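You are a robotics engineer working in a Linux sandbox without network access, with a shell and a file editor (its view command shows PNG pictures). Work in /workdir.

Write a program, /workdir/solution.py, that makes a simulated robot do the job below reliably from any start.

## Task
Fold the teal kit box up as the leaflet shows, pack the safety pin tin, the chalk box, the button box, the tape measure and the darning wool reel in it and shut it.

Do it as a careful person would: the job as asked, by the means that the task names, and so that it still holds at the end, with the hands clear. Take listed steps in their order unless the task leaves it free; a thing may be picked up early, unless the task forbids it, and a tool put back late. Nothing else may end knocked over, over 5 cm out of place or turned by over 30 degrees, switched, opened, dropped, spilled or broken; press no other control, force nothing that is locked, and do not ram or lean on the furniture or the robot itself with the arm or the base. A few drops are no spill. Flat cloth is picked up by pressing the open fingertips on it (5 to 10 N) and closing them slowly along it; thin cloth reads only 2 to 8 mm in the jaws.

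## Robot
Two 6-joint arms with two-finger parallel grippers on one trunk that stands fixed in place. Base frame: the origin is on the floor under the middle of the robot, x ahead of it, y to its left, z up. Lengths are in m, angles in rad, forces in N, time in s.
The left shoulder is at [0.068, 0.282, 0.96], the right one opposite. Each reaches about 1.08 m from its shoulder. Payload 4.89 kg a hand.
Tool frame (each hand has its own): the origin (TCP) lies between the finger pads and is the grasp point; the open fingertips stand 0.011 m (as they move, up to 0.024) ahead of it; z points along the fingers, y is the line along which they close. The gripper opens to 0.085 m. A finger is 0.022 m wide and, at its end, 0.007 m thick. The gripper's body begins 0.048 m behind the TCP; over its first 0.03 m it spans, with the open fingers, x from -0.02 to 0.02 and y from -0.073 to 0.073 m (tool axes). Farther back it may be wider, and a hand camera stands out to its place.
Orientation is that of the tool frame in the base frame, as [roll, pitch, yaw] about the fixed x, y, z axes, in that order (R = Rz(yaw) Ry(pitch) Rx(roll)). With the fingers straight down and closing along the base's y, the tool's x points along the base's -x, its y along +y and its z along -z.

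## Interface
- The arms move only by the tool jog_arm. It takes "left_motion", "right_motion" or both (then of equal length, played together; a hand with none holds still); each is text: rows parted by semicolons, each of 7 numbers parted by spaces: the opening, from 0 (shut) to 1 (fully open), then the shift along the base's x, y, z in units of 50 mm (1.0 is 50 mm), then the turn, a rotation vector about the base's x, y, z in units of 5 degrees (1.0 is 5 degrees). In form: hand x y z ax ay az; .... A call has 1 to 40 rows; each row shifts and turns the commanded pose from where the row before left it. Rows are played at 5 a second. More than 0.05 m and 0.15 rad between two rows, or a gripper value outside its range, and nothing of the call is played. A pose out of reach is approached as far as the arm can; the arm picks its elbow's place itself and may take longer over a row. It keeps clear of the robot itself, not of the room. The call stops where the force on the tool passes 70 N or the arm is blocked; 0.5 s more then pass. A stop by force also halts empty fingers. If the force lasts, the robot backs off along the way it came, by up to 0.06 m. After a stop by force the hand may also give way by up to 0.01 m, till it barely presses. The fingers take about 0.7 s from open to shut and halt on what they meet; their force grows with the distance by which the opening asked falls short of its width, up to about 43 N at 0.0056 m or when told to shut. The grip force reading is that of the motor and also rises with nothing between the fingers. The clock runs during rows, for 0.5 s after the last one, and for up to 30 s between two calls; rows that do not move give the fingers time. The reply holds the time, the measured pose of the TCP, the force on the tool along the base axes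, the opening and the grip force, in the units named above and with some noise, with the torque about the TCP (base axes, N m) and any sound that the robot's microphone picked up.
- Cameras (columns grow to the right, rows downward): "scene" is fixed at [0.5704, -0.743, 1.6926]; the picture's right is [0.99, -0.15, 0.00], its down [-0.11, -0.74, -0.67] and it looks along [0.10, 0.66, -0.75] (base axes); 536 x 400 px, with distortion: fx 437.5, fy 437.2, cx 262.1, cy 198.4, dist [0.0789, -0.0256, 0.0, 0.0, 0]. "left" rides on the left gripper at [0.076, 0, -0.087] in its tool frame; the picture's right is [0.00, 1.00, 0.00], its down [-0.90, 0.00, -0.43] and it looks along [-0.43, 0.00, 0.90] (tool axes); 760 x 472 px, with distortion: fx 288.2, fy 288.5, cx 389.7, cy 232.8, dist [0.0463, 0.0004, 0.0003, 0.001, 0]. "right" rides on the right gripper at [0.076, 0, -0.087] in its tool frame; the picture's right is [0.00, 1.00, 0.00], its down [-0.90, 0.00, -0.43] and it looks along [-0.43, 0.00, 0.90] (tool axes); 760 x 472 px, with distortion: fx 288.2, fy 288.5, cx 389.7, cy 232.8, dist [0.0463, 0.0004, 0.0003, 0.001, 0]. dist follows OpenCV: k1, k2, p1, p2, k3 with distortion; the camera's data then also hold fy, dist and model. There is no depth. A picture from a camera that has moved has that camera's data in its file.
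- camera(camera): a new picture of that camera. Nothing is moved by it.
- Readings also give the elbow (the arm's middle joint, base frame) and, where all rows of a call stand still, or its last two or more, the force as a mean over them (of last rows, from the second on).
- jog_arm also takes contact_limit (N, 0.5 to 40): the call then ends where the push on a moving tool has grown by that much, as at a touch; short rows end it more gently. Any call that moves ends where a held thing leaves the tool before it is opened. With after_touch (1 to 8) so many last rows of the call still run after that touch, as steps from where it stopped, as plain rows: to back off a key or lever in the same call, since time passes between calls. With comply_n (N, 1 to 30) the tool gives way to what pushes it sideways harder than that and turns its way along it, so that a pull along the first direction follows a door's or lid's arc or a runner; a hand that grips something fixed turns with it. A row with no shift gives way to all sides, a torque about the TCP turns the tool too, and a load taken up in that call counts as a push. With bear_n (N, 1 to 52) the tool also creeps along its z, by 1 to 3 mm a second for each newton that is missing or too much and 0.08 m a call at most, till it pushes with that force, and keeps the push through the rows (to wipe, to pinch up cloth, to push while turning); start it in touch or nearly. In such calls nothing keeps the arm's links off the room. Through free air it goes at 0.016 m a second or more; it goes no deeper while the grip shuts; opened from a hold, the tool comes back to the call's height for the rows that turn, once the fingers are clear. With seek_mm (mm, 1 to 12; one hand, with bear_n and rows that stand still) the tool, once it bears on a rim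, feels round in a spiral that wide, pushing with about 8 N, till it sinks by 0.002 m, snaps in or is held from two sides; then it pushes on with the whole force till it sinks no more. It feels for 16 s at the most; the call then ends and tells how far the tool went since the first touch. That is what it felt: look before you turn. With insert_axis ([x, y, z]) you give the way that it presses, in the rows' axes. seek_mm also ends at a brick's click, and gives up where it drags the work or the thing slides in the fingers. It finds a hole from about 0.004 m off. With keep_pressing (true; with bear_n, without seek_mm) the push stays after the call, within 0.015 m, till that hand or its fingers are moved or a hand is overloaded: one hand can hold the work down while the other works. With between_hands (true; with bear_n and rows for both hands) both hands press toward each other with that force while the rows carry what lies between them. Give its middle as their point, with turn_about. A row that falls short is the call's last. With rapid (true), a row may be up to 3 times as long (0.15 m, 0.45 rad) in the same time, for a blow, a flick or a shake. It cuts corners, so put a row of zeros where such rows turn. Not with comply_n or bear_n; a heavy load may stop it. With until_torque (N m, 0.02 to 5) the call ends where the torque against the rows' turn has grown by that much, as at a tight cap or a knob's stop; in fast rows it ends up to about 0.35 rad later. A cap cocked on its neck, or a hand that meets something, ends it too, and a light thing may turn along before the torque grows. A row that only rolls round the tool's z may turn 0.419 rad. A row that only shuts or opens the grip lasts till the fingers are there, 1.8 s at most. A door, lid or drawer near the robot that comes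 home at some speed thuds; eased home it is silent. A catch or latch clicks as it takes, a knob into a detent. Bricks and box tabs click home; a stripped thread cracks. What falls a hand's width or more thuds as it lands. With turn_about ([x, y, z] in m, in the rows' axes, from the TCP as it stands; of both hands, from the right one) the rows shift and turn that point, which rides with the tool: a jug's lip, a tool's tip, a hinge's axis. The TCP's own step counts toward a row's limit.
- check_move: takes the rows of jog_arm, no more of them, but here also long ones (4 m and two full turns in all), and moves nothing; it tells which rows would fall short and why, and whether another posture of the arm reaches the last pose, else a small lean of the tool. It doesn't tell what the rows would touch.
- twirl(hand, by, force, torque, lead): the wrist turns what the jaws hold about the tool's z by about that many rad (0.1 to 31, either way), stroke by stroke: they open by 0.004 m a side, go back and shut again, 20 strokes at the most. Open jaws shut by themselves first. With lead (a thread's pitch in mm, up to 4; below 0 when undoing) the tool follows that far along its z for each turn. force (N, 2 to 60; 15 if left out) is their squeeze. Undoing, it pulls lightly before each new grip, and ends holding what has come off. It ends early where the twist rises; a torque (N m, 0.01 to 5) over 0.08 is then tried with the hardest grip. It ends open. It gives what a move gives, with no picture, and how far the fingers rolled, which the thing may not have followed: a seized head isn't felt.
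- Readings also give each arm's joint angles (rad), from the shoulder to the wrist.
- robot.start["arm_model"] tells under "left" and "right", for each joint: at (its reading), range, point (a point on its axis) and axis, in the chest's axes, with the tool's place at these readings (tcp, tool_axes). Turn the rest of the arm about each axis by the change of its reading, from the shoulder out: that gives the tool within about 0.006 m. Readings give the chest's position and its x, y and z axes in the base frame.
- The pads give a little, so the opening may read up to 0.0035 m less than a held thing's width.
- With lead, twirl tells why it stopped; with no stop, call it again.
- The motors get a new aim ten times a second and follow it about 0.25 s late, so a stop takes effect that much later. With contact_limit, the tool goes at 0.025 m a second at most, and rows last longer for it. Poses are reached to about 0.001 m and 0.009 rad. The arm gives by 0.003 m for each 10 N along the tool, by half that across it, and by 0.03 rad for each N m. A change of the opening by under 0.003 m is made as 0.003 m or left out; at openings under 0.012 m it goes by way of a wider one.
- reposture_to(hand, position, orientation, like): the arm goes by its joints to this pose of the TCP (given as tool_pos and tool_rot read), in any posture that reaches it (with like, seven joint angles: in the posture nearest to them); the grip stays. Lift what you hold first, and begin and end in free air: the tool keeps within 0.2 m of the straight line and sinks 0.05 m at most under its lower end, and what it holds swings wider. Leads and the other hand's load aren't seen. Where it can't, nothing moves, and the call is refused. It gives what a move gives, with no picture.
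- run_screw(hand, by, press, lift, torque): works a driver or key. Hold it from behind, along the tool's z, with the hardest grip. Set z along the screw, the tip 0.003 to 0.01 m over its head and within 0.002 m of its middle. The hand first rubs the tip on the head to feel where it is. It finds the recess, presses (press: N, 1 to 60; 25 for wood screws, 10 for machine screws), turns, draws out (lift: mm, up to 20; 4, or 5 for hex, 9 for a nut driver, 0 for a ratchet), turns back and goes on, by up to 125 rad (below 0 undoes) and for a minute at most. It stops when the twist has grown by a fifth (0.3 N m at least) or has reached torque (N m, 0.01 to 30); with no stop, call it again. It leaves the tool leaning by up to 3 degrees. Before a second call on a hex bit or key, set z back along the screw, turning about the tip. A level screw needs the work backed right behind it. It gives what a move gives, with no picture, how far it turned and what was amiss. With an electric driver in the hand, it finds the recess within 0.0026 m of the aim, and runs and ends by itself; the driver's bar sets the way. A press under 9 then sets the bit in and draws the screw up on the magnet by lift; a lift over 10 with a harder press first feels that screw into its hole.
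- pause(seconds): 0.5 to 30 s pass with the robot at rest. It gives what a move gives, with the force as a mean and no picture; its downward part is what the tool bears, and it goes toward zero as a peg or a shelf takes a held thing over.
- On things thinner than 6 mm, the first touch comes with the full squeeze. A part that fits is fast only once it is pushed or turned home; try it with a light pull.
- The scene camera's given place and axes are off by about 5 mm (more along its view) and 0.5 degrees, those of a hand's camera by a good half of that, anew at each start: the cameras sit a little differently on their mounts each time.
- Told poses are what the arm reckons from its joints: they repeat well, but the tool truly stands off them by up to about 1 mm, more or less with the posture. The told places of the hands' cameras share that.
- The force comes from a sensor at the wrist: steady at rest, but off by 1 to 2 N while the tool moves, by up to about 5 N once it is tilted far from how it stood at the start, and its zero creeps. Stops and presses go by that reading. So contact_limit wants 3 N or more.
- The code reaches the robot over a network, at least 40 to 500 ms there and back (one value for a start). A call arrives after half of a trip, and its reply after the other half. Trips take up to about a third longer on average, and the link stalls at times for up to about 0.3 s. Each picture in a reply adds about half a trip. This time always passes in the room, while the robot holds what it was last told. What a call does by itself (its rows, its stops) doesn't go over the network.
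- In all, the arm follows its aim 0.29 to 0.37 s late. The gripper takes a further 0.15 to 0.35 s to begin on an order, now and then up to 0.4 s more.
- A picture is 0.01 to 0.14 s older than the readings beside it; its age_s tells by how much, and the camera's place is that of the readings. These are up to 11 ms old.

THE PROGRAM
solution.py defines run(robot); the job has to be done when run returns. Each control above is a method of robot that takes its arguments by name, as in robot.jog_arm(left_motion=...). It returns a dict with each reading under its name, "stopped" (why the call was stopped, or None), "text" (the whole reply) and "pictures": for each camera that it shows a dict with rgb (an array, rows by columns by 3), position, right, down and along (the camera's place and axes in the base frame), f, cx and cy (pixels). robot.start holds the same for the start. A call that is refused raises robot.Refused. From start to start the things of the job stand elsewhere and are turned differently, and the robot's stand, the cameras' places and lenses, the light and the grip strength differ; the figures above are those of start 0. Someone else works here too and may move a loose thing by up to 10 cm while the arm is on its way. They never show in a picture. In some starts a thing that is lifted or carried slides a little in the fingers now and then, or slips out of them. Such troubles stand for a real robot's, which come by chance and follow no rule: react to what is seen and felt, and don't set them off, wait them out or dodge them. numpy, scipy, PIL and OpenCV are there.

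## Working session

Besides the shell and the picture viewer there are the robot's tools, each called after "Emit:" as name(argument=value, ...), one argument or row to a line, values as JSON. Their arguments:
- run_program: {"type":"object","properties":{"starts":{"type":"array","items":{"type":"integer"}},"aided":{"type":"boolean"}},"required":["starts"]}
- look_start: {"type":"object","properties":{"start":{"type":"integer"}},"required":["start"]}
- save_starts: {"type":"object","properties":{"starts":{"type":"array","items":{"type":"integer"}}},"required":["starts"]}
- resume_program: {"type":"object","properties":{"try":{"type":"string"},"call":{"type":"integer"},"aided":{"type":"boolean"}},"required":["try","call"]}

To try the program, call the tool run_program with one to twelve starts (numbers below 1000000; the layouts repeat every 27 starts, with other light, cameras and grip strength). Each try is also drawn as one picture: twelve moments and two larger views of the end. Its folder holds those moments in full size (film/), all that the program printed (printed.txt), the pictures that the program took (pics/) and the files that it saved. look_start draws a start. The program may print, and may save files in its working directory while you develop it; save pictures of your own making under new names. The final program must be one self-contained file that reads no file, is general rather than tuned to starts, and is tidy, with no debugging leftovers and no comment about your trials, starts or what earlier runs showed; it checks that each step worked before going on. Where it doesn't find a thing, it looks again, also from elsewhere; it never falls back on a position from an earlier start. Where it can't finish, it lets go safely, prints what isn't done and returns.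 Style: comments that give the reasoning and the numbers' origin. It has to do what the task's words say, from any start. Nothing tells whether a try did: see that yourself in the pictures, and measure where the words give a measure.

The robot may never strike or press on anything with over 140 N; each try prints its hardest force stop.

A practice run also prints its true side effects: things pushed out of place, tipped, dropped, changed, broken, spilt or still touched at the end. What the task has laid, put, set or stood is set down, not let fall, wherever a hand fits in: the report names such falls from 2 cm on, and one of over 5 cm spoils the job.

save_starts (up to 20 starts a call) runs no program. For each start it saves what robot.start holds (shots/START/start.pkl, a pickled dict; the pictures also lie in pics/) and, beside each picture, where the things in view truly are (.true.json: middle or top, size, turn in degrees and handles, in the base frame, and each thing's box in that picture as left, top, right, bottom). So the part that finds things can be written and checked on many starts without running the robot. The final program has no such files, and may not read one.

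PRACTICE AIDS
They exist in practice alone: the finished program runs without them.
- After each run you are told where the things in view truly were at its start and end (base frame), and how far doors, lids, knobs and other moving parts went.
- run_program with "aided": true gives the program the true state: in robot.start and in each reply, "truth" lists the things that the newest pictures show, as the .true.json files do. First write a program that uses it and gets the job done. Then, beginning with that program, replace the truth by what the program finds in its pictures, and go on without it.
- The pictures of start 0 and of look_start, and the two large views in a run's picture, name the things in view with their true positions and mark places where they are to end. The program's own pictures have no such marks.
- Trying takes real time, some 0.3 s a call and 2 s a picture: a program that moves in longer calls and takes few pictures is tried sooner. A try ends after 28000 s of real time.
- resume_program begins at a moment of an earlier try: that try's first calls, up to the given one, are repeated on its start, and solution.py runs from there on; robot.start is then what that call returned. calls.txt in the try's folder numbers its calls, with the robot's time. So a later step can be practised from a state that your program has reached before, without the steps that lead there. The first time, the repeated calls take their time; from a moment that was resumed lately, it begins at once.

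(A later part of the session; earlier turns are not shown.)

```bash
cd /workdir && sed -n 1,560p solution.py
```

```text
"""Folds the teal kit box, packs five things in it and shuts it.

The blank is modelled as stiff panels joined by creases. Fitted to the hand cameras' pictures,
that model tells where the box is and how far each crease is folded, so all moves are laid out
in the box's own axes and each step is checked, and repeated if need be, before the next.
The folds follow the leaflet: sides, ears, front wall rolled over the ears and locked, back
wall, wings and flap. Then the things are packed, and the lid is tucked in.
"""
import re
from contextlib import suppress
from itertools import islice

import numpy as np
import cv2
from scipy.ndimage import map_coordinates, maximum_filter1d
from scipy.optimize import least_squares
from scipy.spatial.transform import Rotation

LEFT, RIGHT = "left", "right"
HANDS = (LEFT, RIGHT)
OTHER = {LEFT: RIGHT, RIGHT: LEFT}
SCENE = "scene"

# ---------------------------------------------------------------- the gripper
FULL_GAP = 0.085      # widest opening
PAD_HALF = 0.011      # half a pad's width (tool x)
PAD_THICK = 0.0065    # a pad's thickness (tool y)
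PAD_SOLE = 0.004      # flat part of a pad's end; its back edge is bevelled
STIFFNESS = 2400.0    # N/m of arm and fingers together along the tool; a leaning hand is softer
DOWN = np.diag([-1.0, 1.0, -1.0])   # fingers down, camera on the robot's side


class Failed(Exception):
    """A step that could not be done."""


class Blocked(Failed):
    """A hand was stopped by something in its way."""


class Slipped(Failed):
    """A carried thing has left the fingers."""


def vec(*values):
    return np.array(values, float)


def grid(*steps):
    """All combinations of the steps along each axis, one to a row."""
    return np.stack(np.meshgrid(*steps, indexing="ij"), -1).reshape(-1, len(steps))


def turn(axis, degrees):
    return Rotation.from_euler(axis, degrees, degrees=True).as_matrix()


def stance(forward=0.0, leftward=0.0, yaw=0.0):
    """Tool axes: fingers down, yawed, then pointed forward and to the left (degrees)."""
    return turn("x", leftward) @ turn("y", -forward) @ turn("z", yaw) @ DOWN


def tip_ahead(gap):
    """How far the fingertips stand ahead of the TCP: 23 mm when shut and 11 mm when open,
    since they ride on links 57 mm long that are upright at a gap of 13 mm."""
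    return 0.0233 - 0.0571 + np.sqrt(0.0571 ** 2 - (gap / 2 - 0.0063) ** 2)


class Way:
    """A waypoint: the middle between the fingertips, the tool's axes, the jaws' gap, and
    the longest step (m per row of 0.2 s) on the way there."""

    def __init__(self, tip, axes, gap=0.0, step=0.04):
        self.tip, self.axes, self.gap, self.step = np.array(tip, float), axes, gap, step

    @property
    def tcp(self):
        return self.tip - self.axes[:, 2] * tip_ahead(self.gap)

    def moved(self, shift=(0, 0, 0), gap=None, step=0.04):
        return Way(self.tip + shift, self.axes, self.gap if gap is None else gap, step)

    def blocks(self):
        """The hand as blocks (middle, half sizes), in tool axes from the fingertips."""
        jaw = self.gap / 2
        spans = [((-0.057, -0.042, -0.2), (0.042, 0.042, -0.065)),      # body
                 ((0.04, -0.03, -0.135), (0.1, 0.03, -0.082))]          # camera
        # On each side: the pad, the rib behind it, the knuckle in two parts, the linkage.
        for wide, inner, outer, root, end in ((PAD_HALF, jaw, jaw + PAD_THICK, 0.038, 0),
                                              (0.008, jaw, jaw + 0.0124, 0.038, 0.0065),
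                                              (0.0145, jaw, jaw + 0.022, 0.046, 0.036),
                                              (0.02, jaw, jaw + 0.031, 0.06, 0.046),
                                              (0.02, 0, max(jaw + 0.031, 0.06), 0.095, 0.06)):
            spans += [((-wide, inner, -root), (wide, outer, -end)), ((-wide, -outer, -root), (wide, -inner, -end))]
        return [(np.add(low, high) / 2, np.subtract(high, low) / 2) for low, high in spans]

    def room(self, points, load=()):
        """How far the hand, with the blocks of its load, keeps from these points."""
        near = (points[np.linalg.norm(points - self.tip, axis=1) < 0.22] - self.tip) @ self.axes
        return min(np.linalg.norm(np.maximum(abs(near - middle) - half, 0), axis=1).min(initial=1)
                   for middle, half in [*self.blocks(), *load])

    def toward(self, other, part):
        """The waypoint that part of the way to another."""
        spin = Rotation.from_matrix(other.axes @ self.axes.T).as_rotvec()
        return Way(self.tip + part * (other.tip - self.tip), Rotation.from_rotvec(part * spin).as_matrix() @ self.axes,
                   self.gap + part * (other.gap - self.gap), other.step)

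    def angle_to(self, other):
        return Rotation.from_matrix(other.axes @ self.axes.T).magnitude()


class Arms:
    """Moves both hands through waypoints and keeps track of the commanded poses."""

    def __init__(self, robot):
        self.robot = robot
        self.state = robot.start
        self.offset = {hand: np.zeros(3) for hand in HANDS}     # from the told to the true place
        self.aim = {hand: self.measured(hand, self.width(hand)) for hand in HANDS}
        self.clicks = 0

    def width(self, hand):
        return min(self.state[hand + "_width"], FULL_GAP)

    def force(self, hand):
        return np.array(self.state[hand + "_contact_force"])

    def measured(self, hand, gap=None):
        gap = self.aim[hand].gap if gap is None else gap
        axes = Rotation.from_euler("xyz", self.state[hand + "_tool_rot"]).as_matrix()
        return Way(self.state[hand + "_tool_pos"] + self.offset[hand] + axes[:, 2] * tip_ahead(gap), axes, gap)

    def set_offset(self, hand, offset):
        self.aim[hand] = self.aim[hand].moved(offset - self.offset[hand])
        self.offset[hand] = offset

    def trim(self, hand):
        """A hand in free air should stand where it is aimed. Half of the difference is
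        taken over; the rest may be the joints' friction, which changes from move to move."""
        self.aim[hand] = self.aim[hand].toward(self.measured(hand), 0.5)

    def _steps(self, hand, ways):
        """The waypoints cut into steps that one row may take (0.05 m, 0.15 rad)."""
        last, steps = self.aim[hand], []
        for way in ways:
            count = int(np.ceil(max(np.linalg.norm(way.tip - last.tip) / way.step,
                                    np.linalg.norm(way.tcp - last.tcp) / 0.045,
                                    abs(way.gap - last.gap) / way.step / 2,
                                    last.angle_to(way) / 0.14, 1) - 1e-6))
            steps += [last.toward(way, number / count) for number in range(1, count + 1)]
            last = way
        return steps

    def _rows(self, hand, steps):
        last, rows = self.aim[hand], []
        for way in steps:
            spin = Rotation.from_matrix(way.axes @ last.axes.T).as_rotvec(degrees=True)
            row = [np.clip(way.gap / FULL_GAP, 0, 1), *((way.tcp - last.tcp) / 0.05), *(spin / 5)]
            rows.append(" ".join("%.5f" % value for value in row))
            last = way
        return ";".join(rows)

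    def _hear(self, reply):
        """Keeps the readings, and counts the clicks that the microphone picks up."""
        self.state = reply
        self.clicks += sum(line.count("click") for line in reply["text"].splitlines() if line.startswith("heard"))

    def go(self, left=None, right=None, carrying=False, **options):
        """Plays lists of waypoints. Returns whether a contact_limit ended the move.

        A stop makes both hands forget their aims. The robot also stops when card that
        lay between the fingers springs away; unless something is being carried, the move
        is then taken up again, and a hand that was holding the work down presses again."""
        todo = {hand: ways for hand, ways in ((LEFT, left), (RIGHT, right)) if ways}
        upsets = 0
        while todo:
            plans = {hand: self._steps(hand, ways) for hand, ways in todo.items()}
            length = max(len(steps) for steps in plans.values())
            for steps in plans.values():
                steps += [steps[-1]] * (length - len(steps))
            self._hear(self.robot.jog_arm(
                **{hand + "_motion": self._rows(hand, steps[:40]) for hand, steps in plans.items()}, **options))
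            stopped = self.state["stopped"]
            if stopped:
                row = re.search(r"row (\d+)", stopped)
                row = min(int(row.group(1)) if row else length, length, 40)
                todo = {hand: plans[hand][row - 1:] if hand in plans else [self.aim[hand]] for hand in HANDS}
                self.aim = {hand: self.measured(hand, todo[hand][0].gap) for hand in HANDS}
                if "as much as was asked" in stopped:
                    return True
                if "held thing" not in stopped or upsets > 5:
                    raise Blocked(stopped)
                if carrying:
                    raise Slipped(stopped)
                upsets += 1
                continue
            self.aim.update({hand: steps[:40][-1] for hand, steps in plans.items()})
            todo = {hand: steps[40:] for hand, steps in plans.items() if length > 40}
            for hand, steps in plans.items():
                # Rows go on from where one fell short, so the end is aimed at once more.
                if hand + " hand out of reach" in self.state["text"]:
                    self.aim[hand] = self.measured(hand)
                    if not upsets:
                        todo.setdefault(hand, steps[-1:])
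                    upsets += 1
        # The jaws may begin up to 0.75 s late; the next move counts on their being open.
        if any(self.width(hand) < self.aim[hand].gap - 0.004 for hand in HANDS):
            self.wait(0.6)
        return False

    def move(self, hand, *ways, **options):
        return self.go(**{hand: list(ways)}, **options)

    def shift(self, hand, shift, step=0.04, gap=None, **options):
        return self.move(hand, self.aim[hand].moved(shift, gap, step), **options)

    def wait(self, seconds):
        self._hear(self.robot.pause(seconds=seconds))

    def holds(self, hand):
        """Jaws with something between them stay wider than told, by more than the reading's noise."""
        return self.width(hand) > self.aim[hand].gap + 0.0008

    def back_out(self):
        """Both hands let go of what they grip and draw back along their fingers."""
        wider = {hand: [self.aim[hand].moved(gap=min(self.width(hand) + 0.01, FULL_GAP))]
                 for hand in HANDS if self.holds(hand)}
        self.go(**wider)
        self.go(**{hand: [way.moved(-0.06 * way.axes[:, 2], step=0.012)] for hand, way in self.aim.items()})

    def reaches(self, hand, way):
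        """Whether the hand can stand at this waypoint."""
        text = self.robot.check_move(**{hand + "_motion": self._rows(hand, [way])})["text"]
        return "short by" not in text


# ---------------------------------------------------------------- the blank
# The box's own axes: u away from the robot, v to the left (toward the front wall), w up
# from the board; the origin is under the middle of the floor. The sizes are those of the
# kit box, from crease to crease.
U, V, W = np.eye(3)
CARD = 0.003          # thickness; the creases lie at half of it
HALF = 0.0865         # half the floor
SIDE = 0.054          # height of a side
WALL = 0.054          # height of the front and back walls
RIDGE = 0.006         # width of the strip on top of the front wall
INNER = 0.052         # height of the inner wall
LID = 0.162           # length of the lid
LID_HALF = 0.082      # half its width
TUCK = 0.0453         # depth of its wings and its flap
EAR_HINGE = 0.0835    # half the length of a side


class Panel:
    """A stiff part of the blank. Lying flat, it reaches from its crease along `out`;
    its outline is given in mm as (distance from the crease, place along the crease)."""

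    def __init__(self, parent, crease, out, outline, along=None):
        self.parent, self.out = parent, out
        self.crease = crease + CARD / 2 * W
        along = np.abs(np.cross(out, W)) if along is None else along
        corners = self.crease + np.array(outline) / 1000 @ np.array([out, along])
        clockwise = np.cross(corners[1] - corners[0], corners[2] - corners[1])[2] < 0
        self.corners = corners[::-1] if clockwise else corners
        # Points on its rim and all over it, for keeping clear of it.
        rim = np.vstack([np.linspace(start, end, int(np.linalg.norm(end - start) / 0.005) + 2)
                         for start, end in zip(corners, np.roll(corners, -1, 0))])
        self.body = np.vstack([rim.mean(0) + part * (rim - rim.mean(0)) for part in (1, 0.7, 0.35)])


def strip(depth, half, end_half=None):
    """Outline of a panel that is alike on both sides of its middle."""
    depth, half, end_half = 1000 * depth, 1000 * half, 1000 * (end_half or half)
    return [(0, -half), (depth, -end_half), (depth, end_half), (0, half)]


def ear_name(su, sv):
    return "%s %s ear" % (SIDES[su], "front" if sv > 0 else "back")


SIDES = {1: "far", -1: "near"}
# An ear has a chamfered top corner; a wing is rounded so that it guides itself into the box.
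EAR = [(0, 4), (60.5, 4), (60.5, 41.8), (40.5, 52), (0, 52)]
WING = [(0, -5.5), (7, -7.5), (17.5, -13.3), (31.5, -29.3), (45, -54.5), (45, -138.7), (0, -156.7)]
PANELS = {
    "floor": Panel(None, -HALF * V, V, strip(2 * HALF, HALF)),
    "front wall": Panel("floor", HALF * V, V, strip(WALL, 0.0885)),
    "ridge": Panel("front wall", (HALF + WALL) * V, V, strip(RIDGE, 0.0844)),
    "inner wall": Panel("ridge", (HALF + WALL + RIDGE) * V, V, strip(INNER, 0.0844, 0.0814)),
    **{SIDES[su] + " tab": Panel("inner wall", vec(su * 0.0485, HALF + WALL + RIDGE + INNER, 0), V,
                                 strip(0.0027, 0.0175)) for su in SIDES},
    "back wall": Panel("floor", -HALF * V, -V, strip(WALL, HALF)),
    "lid": Panel("back wall", -(HALF + WALL) * V, -V, strip(LID, LID_HALF)),
    "flap": Panel("lid", -(HALF + WALL + LID) * V, -V, strip(TUCK, 0.077, 0.066)),
    **{SIDES[su] + " side": Panel("floor", su * HALF * U, su * U, strip(SIDE, EAR_HINGE)) for su in SIDES},
    **{SIDES[su] + " wing": Panel("lid", vec(su * LID_HALF, -HALF - WALL, 0), su * U, WING) for su in SIDES},
    **{ear_name(su, sv): Panel(SIDES[su] + " side", vec(su * HALF, sv * EAR_HINGE, 0), sv * V, EAR, su * U)
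       for su in SIDES for sv in (1, -1)},
}


class Box:
    """Where the box is and how far each crease is folded (degrees)."""

    def __init__(self, origin, yaw, angles=None):
        self.origin, self.yaw, self.axes = np.array(origin, float), yaw, turn("z", yaw)
        self.angles = angles or dict.fromkeys(PANELS, 0.0)

    def folded(self, angles):
        return Box(self.origin, self.yaw, {**self.angles, **angles})

    def local(self, points):
        return (points - self.origin) @ self.axes

    def world(self, points):
        return self.origin + np.array(points, float) @ self.axes.T

    def frames(self):
        """For each panel the turn and shift that take it from the flat blank to its place."""
        frames = {None: (self.axes, self.origin)}
        for name, panel in PANELS.items():
            axes, shift = frames[panel.parent]
            spin = cv2.Rodrigues(np.cross(panel.out, W) * np.radians(self.angles[name]))[0]
            frames[name] = axes @ spin, shift + axes @ (panel.crease - spin @ panel.crease)
        del frames[None]
        return frames

    def body(self):
        """Points on all that stands up round the floor."""
        return np.vstack([PANELS[name].body @ axes.T + shift
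                          for name, (axes, shift) in self.frames().items() if name != "floor"])

    def faces(self, eye):
        """For each panel the corners and the normal of the face that looks toward `eye`,
        and the offset of that face from the panel's middle."""
        faces = {}
        for name, (axes, shift) in self.frames().items():
            corners = PANELS[name].corners @ axes.T + shift
            lift = np.copysign(CARD / 2, (eye - corners[0]) @ axes[:, 2])
            faces[name] = corners + lift * axes[:, 2], axes[:, 2], lift
        return faces


FLAT_FACES = Box(np.zeros(3), 0).faces(W)


# ---------------------------------------------------------------- pictures
class View:
    """A picture with its camera. `error` holds how the camera truly sits: its turn and
    shift on the mount (camera axes), and the shift of the whole hand (base axes)."""

    def __init__(self, camera, picture, error):
        self.camera = camera
        self.rgb = picture["rgb"].astype(np.float32)
        self.matrix = np.array([[picture["f"], 0, picture["cx"]],
                                [0, picture.get("fy", picture["f"]), picture["cy"]], [0, 0, 1]])
        self.dist = np.array(picture.get("dist", np.zeros(5)), float)
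        told = np.array([picture[key] for key in ("right", "down", "along")]).T
        self.told = np.array(picture["position"]), Rotation.from_matrix(told).as_matrix()
        self.correct(error)
        # The colour cast changes from picture to picture. Most dull pixels (board, gripper,
        # floor) are grey, and so tell it.
        smooth = cv2.GaussianBlur(self.rgb, (0, 0), 0.7)
        most, least = smooth.max(2), smooth.min(2)
        dull = smooth[(least > 0.72 * most) & (most > 25) & (most < 235)]
        if len(dull):
            smooth = smooth / np.median(dull / dull[:, 1:2], 0)
        self.hsv = cv2.cvtColor(smooth, cv2.COLOR_RGB2HSV)
        red, green, blue = smooth.transpose(2, 0, 1)
        # The card has green and blue alike and over twice its red, in light and in shade.
        self.teal = (green > 1.45 * red + 4) & (abs(blue - green) < 0.2 * green + 2)
        self.tealness = (green + blue) / 2 - red
        self.hidden = np.zeros(red.shape, np.uint8)

    def correct(self, error):
        """Sets the camera's place and axes from the told ones and their error."""
        place, axes = self.told
        self.eye, self.axes = place + axes @ error[3:6] + error[6:], axes @ cv2.Rodrigues(error[:3])[0]

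    def project(self, points):
        """The pixels at which points show, with OpenCV's model of distortion."""
        seen = (points - self.eye) @ self.axes
        x, y = np.moveaxis(seen[..., :2] / np.maximum(seen[..., 2:], 0.01), -1, 0)
        k1, k2, p1, p2, k3 = self.dist
        r2 = np.minimum(x * x + y * y, 4)
        gain = 1 + r2 * (k1 + r2 * (k2 + r2 * k3))
        bent = np.stack([x * gain + 2 * p1 * x * y + p2 * (r2 + 2 * x * x),
                         y * gain + 2 * p2 * x * y + p1 * (r2 + 2 * y * y)], -1)
        return bent * np.diag(self.matrix)[:2] + self.matrix[:2, 2]

    def rays(self, pixels):
        flat = cv2.undistortPoints(np.array(pixels, float).reshape(-1, 1, 2), self.matrix, self.dist)[:, 0]
        return np.c_[flat, np.ones(len(flat))] @ self.axes.T

    def on_level(self, pixel, height):
        """The point at that height that shows at this pixel."""
        ray = self.rays(pixel)[0]
        return self.eye + ray * (height - self.eye[2]) / ray[2]

    def holds(self, pixels, margin=3):
        return np.all((pixels > margin) & (pixels < vec(*self.rgb.shape[1::-1]) - 1 - margin), -1)

    def hide(self, points):
        """Marks the part of the picture that a body with these points on it may cover."""
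        points = points[(points - self.eye) @ self.axes[:, 2] > 0.02]
        if len(points):
            cv2.fillConvexPoly(self.hidden, cv2.convexHull(self.project(points).astype(np.int32)), 1)

    def clear(self, pixels):
        return self.holds(pixels, 6) & (self.read(self.hidden, pixels) == 0)

    @staticmethod
    def read(layer, pixels):
        return map_coordinates(layer, [pixels[..., 1], pixels[..., 0]], np.float32, order=1, mode="nearest")


def first_hit(faces, eye, rays):
    """For each ray the number of the nearest face that it meets, or -1."""
    nearest, hit = np.full(len(rays), np.inf), np.full(len(rays), -1)
    for number, (corners, normal, _) in enumerate(faces.values()):
        reach = (corners[0] - eye) @ normal / (rays @ normal + 1e-12)
        inward = np.cross(normal, np.roll(corners, -1, 0) - corners)
        inside = np.all((eye + reach[:, None] * rays) @ inward.T >= np.sum(corners * inward, 1), 1)
        closer = inside & (reach > 0) & (reach < nearest)
        nearest[closer], hit[closer] = reach[closer], number
    return hit


class Edges:
    """Points on the panels' rims at which a picture should change from teal to another
    colour: to the background, or to the card's brown cut edge."""

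    def __init__(self, view, box, names, spacing=0.005):
        self.view = view
        faces, frames = box.faces(view.eye), box.frames()
        rows = []
        for name in names:
            panel, (axes, shift), lift = PANELS[name], frames[name], faces[name][2]
            for start, end in zip(panel.corners, np.roll(panel.corners, -1, 0)):
                length = np.linalg.norm(end - start)
                along = (end - start) / length
                flat = start + np.arange(0.003, length - 0.002, spacing)[:, None] * along
                # A rim is a cut edge unless the next panel joins it there.
                cut = first_hit(FLAT_FACES, W, flat + 0.001 * np.cross(along, W) - W) < 0
                flat = flat + lift * W
                points = flat @ axes.T + shift
                pixels = view.project(points)
                tangent = view.project(points + 0.001 * axes @ along) - pixels
                normal = tangent[:, ::-1] * (1, -1) / (np.linalg.norm(tangent, axis=1)[:, None] + 1e-9)
                outward = view.project(points + 0.001 * axes @ np.cross(along, W)) - pixels
                normal *= np.sign(np.sum(normal * outward, 1))[:, None]
                brown = np.sum((view.project(points - 2 * lift * axes[:, 2]) - pixels) * normal, 1) * cut
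                rows.append(np.c_[np.full(len(flat), list(PANELS).index(name)), flat, pixels, normal, brown])
        rows = np.vstack(rows)
        rows = rows[view.clear(rows[:, 4:6])]
        if len(rows):
            # Kept are the points in sight that have over 2 pixels of cut edge, or no card, beyond them.
            inner, near, far = (first_hit(faces, view.eye, view.rays(rows[:, 4:6] + step * rows[:, 6:8]))
                                for step in (-2, 1.5, 4))
            seen = first_hit(faces, view.eye, view.rays(rows[:, 4:6] - 0.3 * rows[:, 6:8])) == rows[:, 0]
            rows = rows[seen & (inner >= 0) & ((rows[:, 8] > 2) | (near < 0) & (far < 0))]
        self.panel, self.flat = rows[:, 0].astype(int), rows[:, 1:4]
        self.pixels, self.normals = rows[:, 4:6], rows[:, 6:8]

    def match(self, reach):
        """Looks up to `reach` pixels across each rim for the nearest such change.
        Returns which points have one, and keeps how far off it is."""
        steps = np.arange(-reach - 2, reach + 2.1, 0.5)
        across = self.pixels[:, None] + steps[:, None] * self.normals[:, None]
        sideways = self.normals[:, None, ::-1] * (1, -1)
        tealness = sum(self.view.read(self.view.tealness, across + k * sideways) for k in (-1.5, 0, 1.5)) / 3
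        teal = self.view.read(self.view.teal, across)
        inside, outside = tealness[:, :-8], tealness[:, 8:]
        fall = tealness[:, 3:-5] - tealness[:, 5:-3]
        # A rim is the steepest fall from teal to under 0.4 of its strength within 4 pixels.
        good = (teal[:, :-8] > 0.5) & (np.minimum(outside, tealness[:, 6:-2]) < 0.4 * inside) & (fall > 3)
        good &= fall >= maximum_filter1d(fall, 5, axis=1)
        best = np.argmax(good / (1 + abs(steps[4:-4])), 1)
        row = np.arange(len(best))
        # A parabola through the fall's peak places it to a fraction of a pixel.
        before, peak, after = (tealness[row, best + 3 + k] - tealness[row, best + 5 + k] for k in (-1, 0, 1))
        self.offsets = steps[best + 4] + 0.25 * np.clip((after - before) / (2 * peak - before - after + 1e-6), -1, 1)
        self.found = good[row, best]
        return self.found

    def misses(self, frames):
        """How many pixels the model's rims lie outside the matched ones."""
        axes, shifts = (np.array(part)[self.panel] for part in zip(*frames.values()))
        pixels = self.view.project(np.einsum("nij,nj->ni", axes, self.flat) + shifts)
        return (np.sum((pixels - self.pixels) * self.normals, 1) - self.offsets)[self.found]


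def match_edges(views, box, reach, names=PANELS):
    edges = [Edges(view, box, names) for view in views]
    for part in edges:
        part.match(reach)
    return edges


def agreement(views, box, reach=2, names=PANELS):
    """How many rim points are seen within `reach` pixels of the model's, and how many should be."""
    found = np.concatenate([part.found for part in match_edges(views, box, reach, names)])
    return found.sum(), len(found)


def fit_edges(views, build, spreads, reaches):
    """Finds the changes, scaled by their usual sizes (`spreads`), for which the rims of
    `build(changes)` lie best on those in the pictures. Stray matches count for little."""
    changes = np.zeros(len(spreads))
    for reach in reaches:
        edges = match_edges(views, build(changes * spreads), reach)

        def costs(changes):
            frames = build(changes * spreads).frames()
            misses = np.concatenate([part.misses(frames) for part in edges]) / (reach / 4)
            return np.r_[np.sign(misses) * np.sqrt(np.log1p(misses ** 2)) * reach / 8, changes]

        changes = least_squares(costs, changes, max_nfev=12).x
    return changes * spreads


def fit_box(views, box, loose=(), reaches=(8, 4, 2)):
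    """The box's place and turn, and the angles of the `loose` creases."""
    def build(changes):
        angles = {name: box.angles[name] + change for name, change in zip(loose, changes[3:])}
        return Box(box.origin + (*changes[:2], 0), box.yaw + changes[2], {**box.angles, **angles})

    return build(fit_edges(views, build, vec(0.01, 0.01, 3, *[6] * len(loose)), reaches))


def scan_crease(views, box, name, angles):
    """Tries a crease at all these angles; returns the box with the one that fits best. Seen
    edge-on, a panel can lie on another one's rim, so an unexpected angle has to fit twice as well."""
    moved = [name]
    for other, panel in PANELS.items():
        if panel.parent in moved:
            moved.append(other)

    def score(angle):
        found, wanted = agreement(views, box.folded({name: angle}), names=moved)
        return found * (1 if abs(angle - box.angles[name]) < 20 else 0.5) - 0.3 * (wanted - found)

    return box.folded({name: max(angles, key=score)})


def seek_box(views, box, any_height=False):
    """Shifts and turns the model till it covers the most teal and the least of anything
    else. Coarse, but it reaches as far as the two overlap. Returns the box and its score."""
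    votes = []
    for view in views:
        pixels = np.dstack(np.meshgrid(*[np.arange(0, size, 4) for size in view.teal.shape[::-1]]))
        votes.append(np.where(view.teal[::4, ::4], 1, -1) * view.clear(pixels))

    def score(box):
        total = 0
        for view, vote in zip(views, votes):
            covered = np.zeros(vote.shape, np.uint8)
            for corners, _, _ in box.faces(view.eye).values():
                cv2.fillConvexPoly(covered, np.round(view.project(corners) * 4).astype(np.int32), 1, shift=4)
```

```bash
cd /workdir && sed -n 560,1100p solution.py
```

```text
                cv2.fillConvexPoly(covered, np.round(view.project(corners) * 4).astype(np.int32), 1, shift=4)
            total += vote[covered > 0].sum()
        return total

    ray = (box.origin - views[0].eye) / np.linalg.norm(box.origin - views[0].eye)
    moves = [(U, 0), (V, 0), (0 * U, 250)] + [(ray, 0)] * any_height
    best = score(box)
    for step in (0.032, 0.016, 0.008, 0.004, 0.002):
        while True:
            tried = [Box(box.origin + sign * step * shift, box.yaw + sign * step * spin, box.angles)
                     for shift, spin in moves for sign in (1, -1)]
            scores = [score(other) for other in tried]
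            if max(scores) <= best:
                break
            box, best = tried[np.argmax(scores)], max(scores)
    return box, best


def find_blank(views):
    """Looks for the flat blank with no idea of its place: tries the biggest teal patch of
    each picture at the heights of a work top. Returns None if nothing has its outline."""
    found = []
    for view in views:
        count, _, stats, middles = cv2.connectedComponentsWithStats(view.teal.astype(np.uint8))
        if count > 1:
            middle = middles[1 + np.argmax(stats[1:, cv2.CC_STAT_AREA])]
            guesses = [Box(view.on_level(middle, height) + 0.06 * V, 0) for height in (0.78, 0.93)]
            others = [other for other in views if other is not view]
            found += [seek_box([view] + others, guess, any_height=True) for guess in guesses]
    if not found:
        return None
    box = max(found, key=lambda pair: pair[1])[0]
    for view in views:
        seen, wanted = agreement([view], fit_box([view], box))
        if seen > max(80, 0.4 * wanted):
            return box
    return None


# ---------------------------------------------------------------- the things to pack
RING = np.array([(np.cos(a), np.sin(a)) for a in np.arange(24) * np.pi / 12])


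class Item:
    """A thing to pack. Lengths are in mm: `size` (long, short, high), `band` (how far down
    from its top its colour goes) and `slot` (its place in the box, where its long side lies
    along u or, if `turned`, along v). `hues` (degrees) and `saturation` (least) give its
    colour; without them it is white."""

    def __init__(self, name, size, band, slot, turned=False, hues=None, saturation=None):
        self.name, self.hues, self.saturation = name, hues, saturation
        self.half, self.slot, self.turned = vec(*size) / 2000, vec(*slot, 0) / 1000, turned
        self.round = size[0] == size[1]
        rim = (RING if self.round else np.sign(RING[3::6])) * self.half[:2]
        self.outline = np.vstack([np.c_[rim, np.full(len(rim), self.half[2] - down)] for down in (0, band / 1000)])
        # Points all over it, for keeping clear of it.
        rim = RING if self.round else grid(*[np.linspace(-1, 1, 11)] * 2)
        self.body = np.vstack([np.c_[rim * part, np.full(len(rim), up)]
                               for part, up in ((0.5, 1), (1, 1), (1, 0), (1, -1))]) * self.half

    def masks(self, view):
        """Its colour at several thresholds: in a wall's shadow it is only a fifth as bright."""
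        hue, saturation, value = view.hsv.transpose(2, 0, 1)
        if self.hues is None:
            return [(saturation < 0.22) & (value > least) for least in (24, 36, 55, 85, 115, 150, 190)]
        coloured = (hue - self.hues[0]) % 360 < self.hues[1] - self.hues[0]
        return [coloured & (saturation > self.saturation + more) & (value > least)
                for more, least in ((0, 16), (0, 30), (0.1, 30))]

    def sightings(self, view):
        """For each patch of its colour: the view, and how far it reaches in 24 directions."""
        for mask in self.masks(view):
            mask = cv2.morphologyEx(mask.astype(np.uint8), cv2.MORPH_OPEN, np.ones((3, 3)))
            for contour in cv2.findContours(mask, cv2.RETR_EXTERNAL, cv2.CHAIN_APPROX_SIMPLE)[0]:
                if cv2.contourArea(contour) > max(60, 0.6 * cv2.contourArea(cv2.convexHull(contour))):
                    yield view, (contour[:, 0] @ RING.T).max(0) + 0.4


class Lie:
    """How an item lies: its middle and axes, and by what part of its size that misses the pictures."""

    def __init__(self, item, middle, axes, misfit=0.0):
        self.item, self.middle, self.axes, self.misfit = item, middle, axes, misfit

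    @property
    def tilt(self):
        return np.degrees(np.arccos(min(abs(self.axes[2, 2]), 1)))

    @property
    def body(self):
        return self.middle + self.item.body @ self.axes.T

    @property
    def bottom(self):
        return self.body[:, 2].min()

    def room(self, points):
        """How far it keeps from these points."""
        local = abs((points - self.middle) @ self.axes)
        if self.item.round:
            local[:, 0], local[:, 1] = np.hypot(local[:, 0], local[:, 1]), 0
        return np.linalg.norm(np.maximum(local - self.item.half, 0), axis=1).min(initial=1)

    def carried(self, start, end):
        """How it lies when the hand that holds it has gone from one waypoint to another."""
        spin = end.axes @ start.axes.T
        return Lie(self.item, end.tip + spin @ (self.middle - start.tip), spin @ self.axes)

    def reach(self, view):
        """How far its colour should reach in the picture, in 24 directions."""
        return (view.project(self.middle + self.item.outline @ self.axes.T) @ RING.T).max(0)


def fit_item(guess, sightings, rise=1e-4, tilt=0.1):
    """Lays an item's outline on its patches. `rise` (m) and `tilt` (degrees) tell by how
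    much its height and slope may differ from the guess."""
    spreads = vec(0.05, 0.05, rise, *np.radians((tilt, tilt, 90)))

    def build(changes):
        changes = changes * spreads
        return Lie(guess.item, guess.middle + changes[:3], cv2.Rodrigues(changes[3:])[0] @ guess.axes)

    def misses(lie):
        return np.concatenate([lie.reach(view) - reach for view, reach in sightings])

    lie = build(least_squares(lambda changes: np.r_[misses(build(changes)), changes], np.zeros(6),
                              loss="soft_l1", x_scale=[0.1, 0.1, 1, 1, 1, 0.1], max_nfev=25).x)
    size = np.mean([reach.mean() for _, reach in sightings])
    lie.misfit = np.percentile(abs(misses(lie)), 75) / size      # a quarter of the outline may be hidden
    return lie


def spot_item(item, view, level, allowed):
    """The patch that fits an item best if it lies flat on a level, at a place that is
    `allowed`. Returns how it lies and the sighting, or None."""
    found = []
    for sighting in item.sightings(view):
        reach = sighting[1]
        middle = view.on_level(reach @ RING / 12, level + item.half[2])
        size = view.matrix[0, 0] * item.half[0] / ((middle - view.eye) @ view.axes[:, 2])
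        if allowed(middle) and 0.5 * size < reach.mean() < 2 * size:
            found += [(fit_item(Lie(item, middle, turn("z", yaw)), [sighting]), sighting)
                      for yaw in ((0,) if item.round else (0, 60, 120))]
    return min(found, key=lambda pair: pair[0].misfit, default=None)


def settle_item(lie, sightings, level):
    """How an item lies by pictures from two places: flat, unless a slope fits much better.
    They tell its height to about 3 mm; if it is that near the level below it, it lies on it."""
    flat = fit_item(lie, sightings, rise=0.02)
    if abs(flat.bottom - level) < 0.005:
        flat = fit_item(Lie(lie.item, flat.middle + (level - flat.bottom) * W, flat.axes), sightings)
    if flat.misfit < 0.04:
        return flat
    guesses = [turn("z", yaw) @ turn(axis, slope) @ flat.axes
               for axis in "xy" for slope in (-70, -25, 25, 70) for yaw in (0, 45)]
    sloping = min((fit_item(Lie(lie.item, flat.middle, axes), sightings, 0.02, 30) for axes in guesses),
                  key=lambda other: other.misfit)
    return sloping if sloping.misfit < 0.6 * flat.misfit and sloping.tilt > 10 else flat


def nearest_patch(view, item, expected):
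    """Of an item's patches the one that reaches most nearly as expected, and by how many
    pixels it differs. The median is taken, since a part of it may be hidden."""
    found = [(reach, np.median(abs(reach - expected))) for _, reach in item.sightings(view)]
    return min(found, key=lambda pair: pair[1], default=(expected, np.inf))


# The first three lie in a row from the front wall to the back, the round ones left and
# right of the middle one: so each leaves room for the fingers that set down the next.
ITEMS = [
    Item("safety pin tin", (60, 40, 18), 6, (0, 46.5), hues=(-20, 12), saturation=0.5),
    Item("chalk box", (54, 44, 17), 17, (-3, -4), turned=True, hues=(205, 245), saturation=0.38),
    Item("button box", (60, 34, 18), 18, (0, -51.5), hues=(13, 33), saturation=0.6),
    Item("tape measure", (50, 50, 18), 17, (48, -4), turned=True, hues=(34, 62), saturation=0.56),
    Item("darning wool reel", (44, 44, 20), 1, (-51, -4), turned=True),
]


# ---------------------------------------------------------------- looking and aiming
# From here (fingertips, in the box's axes) each hand sees its half of the blank and the floor.
LOOK = {LEFT: vec(-0.02, 0.14, 0.13), RIGHT: vec(-0.02, -0.17, 0.13)}


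class Station:
    """What is known of the box and the cameras, and waypoints in the box's axes."""

    def __init__(self, robot):
        self.robot = robot
        self.arms = Arms(robot)
        self.errors = {camera: np.zeros(9) for camera in (*HANDS, SCENE)}
        self.box = None

    def at(self, tip, axes, gap=0.0, step=0.04):
        """A waypoint that is given in the box's axes."""
        return Way(self.box.world(tip), self.box.axes @ axes, gap, step)

    def over(self, u, v, w, axes, step=0.04):
        """Shut fingers, with their lowest point at height w."""
        sole = PAD_HALF * abs(axes[2, 0]) + PAD_SOLE * abs(axes[2, 1])
        return self.at((u, v, w + sole), axes, 0.0, step)

    def aside(self, way, shift, gap=None, step=0.04):
        return way.moved(self.box.axes @ shift, gap, step)

    def risen(self, hand, height):
        """The hand's waypoint straight above where it is, no lower than that height."""
        aim = self.arms.aim[hand]
        return aim.moved(max(0, self.box.origin[2] + height - aim.tip[2]) * W)

    def view(self, camera):
        """A new picture, with what the hands cover marked as hidden."""
        view = View(camera, self.robot.camera(camera=camera)["pictures"][camera], self.errors[camera])
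        for hand in HANDS:
            way = self.arms.measured(hand, self.arms.width(hand))
            for middle, half in way.blocks()[2 * (hand == camera):]:
                view.hide(way.tip + (middle + half * grid(*[(-1, 0, 1)] * 3)) @ way.axes.T)
        return view

    def views_from(self, spots):
        """Takes each hand up and over to its waypoint, and a picture from there."""
        self.arms.go(**{hand: [self.risen(hand, min(way.tip[2] - self.box.origin[2], 0.1)), way, way]
                        for hand, way in spots.items()})
        for hand in spots:
            self.arms.trim(hand)
        return [self.view(hand) for hand in spots]

    def survey(self):
        """Finds the blank, feels its height, and learns from it how the hand cameras sit."""
        for _ in range(4):
            self.box = find_blank([self.view(camera) for camera in (SCENE, *HANDS)])
            if not self.box:
                # From higher up and farther apart the hands see more, and hide less.
                self.arms.go(self.arms.aim[LEFT].moved((0.02, 0.06, 0.04), 0),
                             self.arms.aim[RIGHT].moved((0.02, -0.06, 0.04), 0))
            elif self.calibrate(self.feel_blank()):
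                return
        raise Failed("the blank was not found")

    def feel_blank(self):
        """Puts both hands down on the blank and returns the height that each tells for the board."""
        def both(height, step):
            return [[self.over(-0.03, v, height, stance(), step)] for v in (0.1, -0.2)]

        self.arms.go(*both(0.04, 0.04))
        if not self.arms.go(*both(-0.03, 0.005), contact_limit=4):
            raise Failed("nothing was felt where the blank is seen")
        self.arms.go(*both(min(self.box.local(self.arms.aim[hand].tip)[2] for hand in HANDS) - 0.004, 0.004))
        return {hand: self.arms.measured(hand).tip[2] - self.arms.offset[hand][2] - CARD for hand in HANDS}

    def calibrate(self, heights):
        """A wrong camera place turns with the hand while the blank stays, so pictures at
        three turns of the wrist tell the two apart. Returns whether they all agree."""
        guess = self.box = Box((*self.box.origin[:2], np.mean(list(heights.values()))), self.box.yaw)
        views = []
        for yaw in (80, -80, 0):
            views += self.views_from({LEFT: self.at((-0.01, 0.12, 0.16), stance(yaw=yaw)),
                                      RIGHT: self.at((-0.01, -0.18 - abs(yaw) / 1200, 0.16), stance(yaw=-yaw))})

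        def build(changes):
            for hand, error in zip(HANDS, changes[3:].reshape(2, 8)):
                self.errors[hand] = np.r_[error, guess.origin[2] - heights[hand]]
            for view in views:
                view.correct(self.errors[view.camera])
            return Box(guess.origin + (*changes[:2], 0), guess.yaw + changes[2])

        # Usual errors: 0.3 degrees and 3 mm for a camera on its mount, 0.7 mm for a hand.
        spreads = vec(0.01, 0.01, 3, *([0.006] * 3 + [0.003] * 3 + [0.0007] * 2) * 2)
        self.box = build(fit_edges(views, build, spreads, (16, 8, 4, 2)))
        for hand in HANDS:
            self.arms.set_offset(hand, self.errors[hand][6:])
        return all(self.agrees([view], self.box) for view in views)

    @staticmethod
    def agrees(views, box, reach=2):
        """Shadows hide some rims even of a model that is right; a wrong one finds few."""
        seen, wanted = agreement(views, box, reach)
        return seen > max(25, 0.5 * wanted)

    def place_box(self, views, scans=None, loose=()):
        """Brings the model up to date with the pictures. `scans` lists the creases that may
        have changed much, with the angles to try. Returns whether the model fits."""
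        scans = scans or {}
        for far_off in (False, True):
            box = seek_box(views, self.box)[0] if far_off else self.box
            box = fit_box(views, box, reaches=(12, 6))
            for name, angles in scans.items():
                box = scan_crease(views, box, name, angles)
            box = fit_box(views, box, list({**scans, **dict.fromkeys(loose)}), (10, 5, 3, 2))
            if self.agrees(views, box):
                self.box = box
                return True
        return False

    def look(self, scans=None, loose=(), spots=LOOK):
        """Lets go of the box and looks at it; if it isn't made out, again from higher up."""
        for higher in (0, 0.05):
            views = self.views_from({hand: self.at(spot + higher * (W - U), stance()) for hand, spot in spots.items()})
            if self.place_box(views, scans, loose):
                return
        raise Failed("the box was not made out")

    def insist(self, act, worked, complaint):
        """Does a step till a look shows that it has worked, three times at the most."""
        for _ in range(3):
            try:
                act()
            except Blocked:
                self.arms.back_out()
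            if worked():
                return
        raise Failed(complaint)


# ---------------------------------------------------------------- folding
# A crease springs back: it keeps about half of the angle it was bent to, and 0.57 of it
# if it was held there for SET_TIME. So what has to stand upright is bent to about 150
# degrees. The blank slides on the board, so one hand holds it down while the other folds.
SET_TIME = 3.0
# A finger's end seen from the side: (distance behind its gripping face, height over its tip).
FINGER_END = np.array([(0, 0), (PAD_SOLE, 0), (PAD_THICK, 0.0025), (0.0124, 0.0065)])
WALLS = ("far side", "near side")
TUCKS = {"flap": 60, "far wing": 86, "near wing": 86}       # the angles at which they are to rest
PINCH = 0.04        # where along the front wall it is pinched: over an ear and a tab


def swing(out, degrees):
    """Direction of a panel that lay flat along `out`, and its inward normal."""
    c, s = np.cos(np.radians(degrees)), np.sin(np.radians(degrees))
    return c * out + s * W, -s * out + c * W


def tuck_grip(name):
    """The place on its crease at which a tuck is taken, its depth there, and the hand's axes."""
    su = PANELS[name].out[0]
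    if not su:
        return vec(0, -HALF - WALL - LID, 0), TUCK, stance(0, 4)
    return vec(su * LID_HALF, -0.255, 0), TUCK, turn("x", 10) @ stance(-4 * su, 0, 90)


class Folding(Station):
    """The folds, each laid out from the blank's creases and the fingers' shape."""

    def pad(self, point, axes, toward, gap, step=0.04):
        """The lower rim of the gripping face of the finger on the `toward` side at a point."""
        across = axes[:, 1] * np.sign(axes[:, 1] @ toward)
        return self.at(point - across * gap / 2 + PAD_HALF * abs(axes[2, 0]) * W, axes, gap, step)

    def touch(self, point, push, axes, step):
        """Shut fingers with the side of their pads at a point; `push` points into the card."""
        return self.at(point - PAD_HALF * np.sign(axes[:, 0] @ push) * axes[:, 0], axes, 0.0, step)

    def hold(self, u, v, axes, force):
        """Waypoints that press shut fingers on the blank with up to that force, which comes
        from the arm's give. Friction then holds it against about the same sideways push."""
        press = self.over(u, v, CARD - force / STIFFNESS, axes, step=0.007)
        return [self.over(u, v, 0.09, axes), self.over(u, v, 0.012, axes), press]

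    def lift_edge(self, hand, hinge, out, length, axes, push, angle):
        """No finger gets under a flat panel. A pad pressed against its cut edge with `push`
        newtons takes it along by friction, as long as it follows the edge's arc."""
        arms = self.arms
        edge, floor = hinge + length * out, -0.001 * W
        arms.move(hand, self.pad(edge + 0.007 * out + 0.012 * W, axes, out, FULL_GAP),
                  self.pad(edge + 0.007 * out + floor, axes, out, FULL_GAP, 0.007))
        zero = arms.force(hand)
        depth = 0.004
        for _ in range(3):
            arms.move(hand, self.pad(edge - depth * out + floor, axes, out, FULL_GAP, 0.004))
            felt = (arms.force(hand) - zero) @ (self.box.axes @ out)
            if felt > 0.8 * push:
                break
            depth += min((push - felt) / 3000, 0.004)       # arm and finger give 1 mm for 3 N
        ways = []
        for degrees in np.arange(5, angle + 1, 5):
            along, inward = swing(out, degrees)
            ways.append(self.pad(hinge + (length - depth) * along + CARD / 2 * (W - inward) + floor,
                                 axes, out, FULL_GAP, 0.006))
        arms.move(hand, *ways)

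    def bend(self, hand, hinge, out, length, axes, first, last):
        """Gets behind a panel that stands ajar and pushes it from angle `first` to `last`.
        The jaws narrow on the way, which keeps the idle finger off the other hand."""
        arms, under = self.arms, 0.011
        lean = (axes[:, 2] @ out) / axes[2, 2]

        def way(degrees, step=0.007):
            along, inward = swing(out, degrees)
            face = hinge + CARD / 2 * (W - inward)
            if degrees < 90:    # the panel's edge rests on the pad's face, `under` above its rim
                point = face + (length - 0.003) * along - under * (W + lean * out)
                point[2] = max(point[2], 0.001)
            else:               # the pad's rim rests on the panel's face
                point = face + (length - under) * along
            return self.pad(point, axes, out, np.interp(degrees, (60, 120), (FULL_GAP, 0.04)), step)

        start = self.aside(way(first), 0.012 * out, step=0.015)
        arms.move(hand, arms.aim[hand].moved((start.tip - arms.aim[hand].tip) * (1, 1, 0), step=0.012), start,
                  *[way(d) for d in np.linspace(first, last, int((last - first) / 8) + 1)])
        arms.shift(hand, way(last).tip - arms.measured(hand).tip, step=0.004)      # makes up for the arm's give
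        arms.wait(SET_TIME)
        back = [way(d, 0.016) for d in np.linspace(last, 90, 5)[1:]]
        arms.move(hand, *back, self.aside(back[-1], 0.02 * out + 0.01 * W, step=0.015),
                  self.aside(back[-1], 0.02 * out + 0.05 * W))

    def set_ajar(self, hand, name, hinge, length, axes, push, holding):
        """Goes to a panel's edge while the other hand plays `holding`. Lifted by that edge to
        50 degrees, a flat panel stays some 20 degrees ajar: enough to get behind it."""
        out = PANELS[name].out
        above = self.pad(hinge + (length + 0.007) * out + 0.07 * W, axes, out, FULL_GAP)
        self.arms.go(**{hand: [above.moved(0.02 * W), above], OTHER[hand]: holding})
        if self.box.angles[name] < 15:
            self.lift_edge(hand, hinge, out, length, axes, push, 50)

    def raise_panel(self, hand, name, hinge, length, axes, push, last, holding):
        self.set_ajar(hand, name, hinge, length, axes, push, holding)
        self.bend(hand, hinge, PANELS[name].out, length, axes, np.clip(self.box.angles[name] - 6, 17, 70), last)

    def draw_near(self):
        """Draws the blank 45 mm nearer, since its far side may lie at the end of the arms'
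        reach. The fingers hook behind the far edges of the inner wall and of the wing."""
        goal, axes = self.box.world(-0.045 * U), stance(15)

        def draw():
            distance, down, pull = -self.box.local(goal)[0], {}, {}
            for hand, (u, v) in {LEFT: (0.083, 0.172), RIGHT: (LID_HALF + TUCK, -0.225)}.items():
                start, end = u + PAD_HALF + 0.007, u + PAD_HALF - distance
                down[hand] = [self.over(start, v, 0.03, axes), self.over(start, v, -0.001, axes, 0.01)]
                pull[hand] = [self.over(start, v, 0.0005, axes), self.over(end, v, 0.0005, axes, 0.008),
                              self.over(end, v, 0.0005, axes), self.over(end + 0.01, v, 0.04, axes)]
            self.arms.go(**down)
            self.arms.go(**pull)
            self.box = Box(self.box.world(-distance * U), self.box.yaw)

        def drawn():
            self.look()
            return self.box.local(goal)[0] > -0.015

        self.insist(draw, drawn, "the blank does not slide")

    def fold_side(self, su):
        """Each hand works on its own half and leans outward, so that the wrists stay apart.
        The side has to rest near upright, or its ears would stick up into the front wall's roll."""
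        hand, sv = (LEFT, 1) if su > 0 else (RIGHT, -1)
        name, ears = SIDES[su] + " side", [ear_name(su, end) for end in (1, -1)]

        def fold():
            self.raise_panel(hand, name, vec(su * HALF, sv * 0.04, 0), SIDE,
                             turn("x", -10 * sv) @ stance(-4 * su, 0, -90 * sv), 14, 154,
                             self.hold(0, -0.05 * sv, stance(0, 30 * sv), 42))

        def stands():
            # Its ears meet the flat end walls on the way, and are left bent outward a little.
            self.box = self.box.folded({name: 85, **dict.fromkeys(ears, -15)})
            self.look({name: range(0, 100, 3), **dict.fromkeys(ears, range(-45, 15, 4))})
            return self.box.angles[name] > 81

        self.insist(fold, stands, "the %s does not stay up" % name)

    def fold_ears(self, sv):
        """Folds in the two ears at the front (sv = 1) or at the back (sv = -1)."""
        hand = LEFT if sv > 0 else RIGHT
        axes, names = stance(0, -25 * sv, -90 * sv), {su: ear_name(su, sv) for su in (sv, -sv)}

        def still_out():
            return [su for su, name in names.items() if self.box.angles[name] < 70]

        def fold():
            self.arms.go(**{OTHER[hand]: self.hold(0, -0.04 * sv, stance(0, 25 * sv), 20),
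                            hand: [self.at((0, 0.13 * sv, 0.11), axes)]})
            for su in still_out():
                self.fold_ear(hand, su, sv, axes)

        def folded():
            self.box = self.box.folded(dict.fromkeys(names.values(), 85))
            self.look({**dict.fromkeys(WALLS, range(54, 96, 4)), **dict.fromkeys(names.values(), range(-40, 115, 4))})
            return not still_out()

        self.insist(fold, folded, "an ear does not stay in")

    def fold_ear(self, hand, su, sv, axes):
        """Shut fingers push the ear round, low down, where that does not tip its side. Then
        the jaws open, slide over the corner and pinch the ear toward the side, while the outer
        finger keeps the side up. A gap of 28 mm, some 36 mm from the crease, is 146 degrees."""
        out, on = su * U, sv * V
        corner = vec(su * HALF, sv * EAR_HINGE, 0.012)

        def way(outside, beyond, gap, up=0.0, step=0.012):
            """The outer pad's face so far outside the side, and so far beyond its end."""
            return self.at(corner + (outside - gap / 2) * out + beyond * on + up * W, axes, gap, step)

        wide, tight, loose = 0.054, 0.028, 0.036
        self.arms.move(hand, way(0.042, 0.036, 0, 0.065, 0.04), way(0.042, 0.036, 0, 0, 0.02),
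                       way(0.008, 0.036, 0), way(-0.006, 0.027, 0), way(-0.012, 0.017, 0),
                       way(0.012, 0.017, wide, step=0.03))
        self.arms.move(hand, way(0.010, -0.002, wide, 0.003, 0.008), way(0.004, -0.012, 0.044, 0.006, 0.006),
                       way(0.003, -0.026, 0.040, 0.006, 0.006), way(0.003, -0.026, tight, 0.006, 0.003))
        self.arms.wait(SET_TIME)
        self.arms.move(hand, way(0.006, -0.026, loose, 0.006), way(0.004, -0.026, loose, 0.006),
                       way(0.004, -0.026, loose, 0.075, 0.015))

    def curl_inner_wall(self):
        """Lifts the inner wall about the ridge, so that it stays ajar."""
        axes, hinge, length = stance(0, -4), vec(0, HALF + WALL + RIDGE / 2, 0), INNER + RIDGE / 2
        above = self.pad(hinge + (length + 0.007) * V + 0.04 * W, axes, V, FULL_GAP)
        self.arms.move(LEFT, above.moved(0.06 * W), above)
        self.lift_edge(LEFT, hinge, V, length, axes, 12, 70)
        self.arms.move(LEFT, self.aside(self.arms.aim[LEFT], 0.04 * V, step=0.012),
                       self.aside(self.arms.aim[LEFT], 0.045 * V + 0.03 * W, gap=0))

    def roll_way(self, wall, ridge, inner, lean=25, reach=0.036, gap=None, clear=0.0, step=0.008):
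        """The leading finger on the inner wall, `reach` from its crease, with the three creases
        at these angles. With no gap given, the other fingertip backs the upright front wall.
        The card bends round the outside of its creases, which makes the ridge act as 8 mm."""
        crease = vec(PINCH, HALF, CARD / 2) + (WALL - 0.001) * swing(V, wall)[0] + 0.008 * swing(V, wall + ridge)[0]
        along, inward = swing(V, wall + ridge + inner)
        axes = stance(0, -lean)
        back, up = -axes[:, 1], -axes[:, 2]
        corners = FINGER_END[:, :1] * back + FINGER_END[:, 1:] * up
        rim = crease + reach * along - CARD / 2 * inward - corners[np.argmax(corners @ inward)]
        # While the inner wall leans back over the finger, it is its edge that is touched.
        overhang = (INNER - 0.001 - reach) * max(0, np.sin(np.radians(90 - lean - wall - ridge - inner)))
        rim += (overhang + clear) * V
        if gap is None:
            gap = (HALF + CARD / 2 - rim[1]) / np.cos(np.radians(lean))
        return self.at(rim - back * gap / 2, axes, gap, step)

    def pinch_way(self, gap, height=0.008, step=0.003):
        """Upright jaws astride the front wall, the outer pad flat against it."""
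        return self.at((PINCH, HALF + CARD / 2 - gap / 2 - 0.001, height), stance(), gap, step)

    def roll_over(self):
        """Pushing the inner wall from behind raises the front wall against the ears and rolls
        the inner wall over them. Its tabs then scrape along the floor, which only a pinch
        right at its foot overcomes; the blank is let go for that, to centre in the jaws."""
        arms, way, rest = self.arms, self.roll_way, stance(0, 20)
        arms.move(RIGHT, *self.hold(0, -0.03, rest, 30))
        if self.box.angles["front wall"] < 20:
            self.curl_inner_wall()
        start = way(0, 6, 20, gap=0, clear=0.008, step=0.015)
        arms.move(LEFT, self.aside(start, vec(0, 0.005, 0.06)), start, way(0, 15, 30, gap=0), way(20, 20, 35, gap=0),
```

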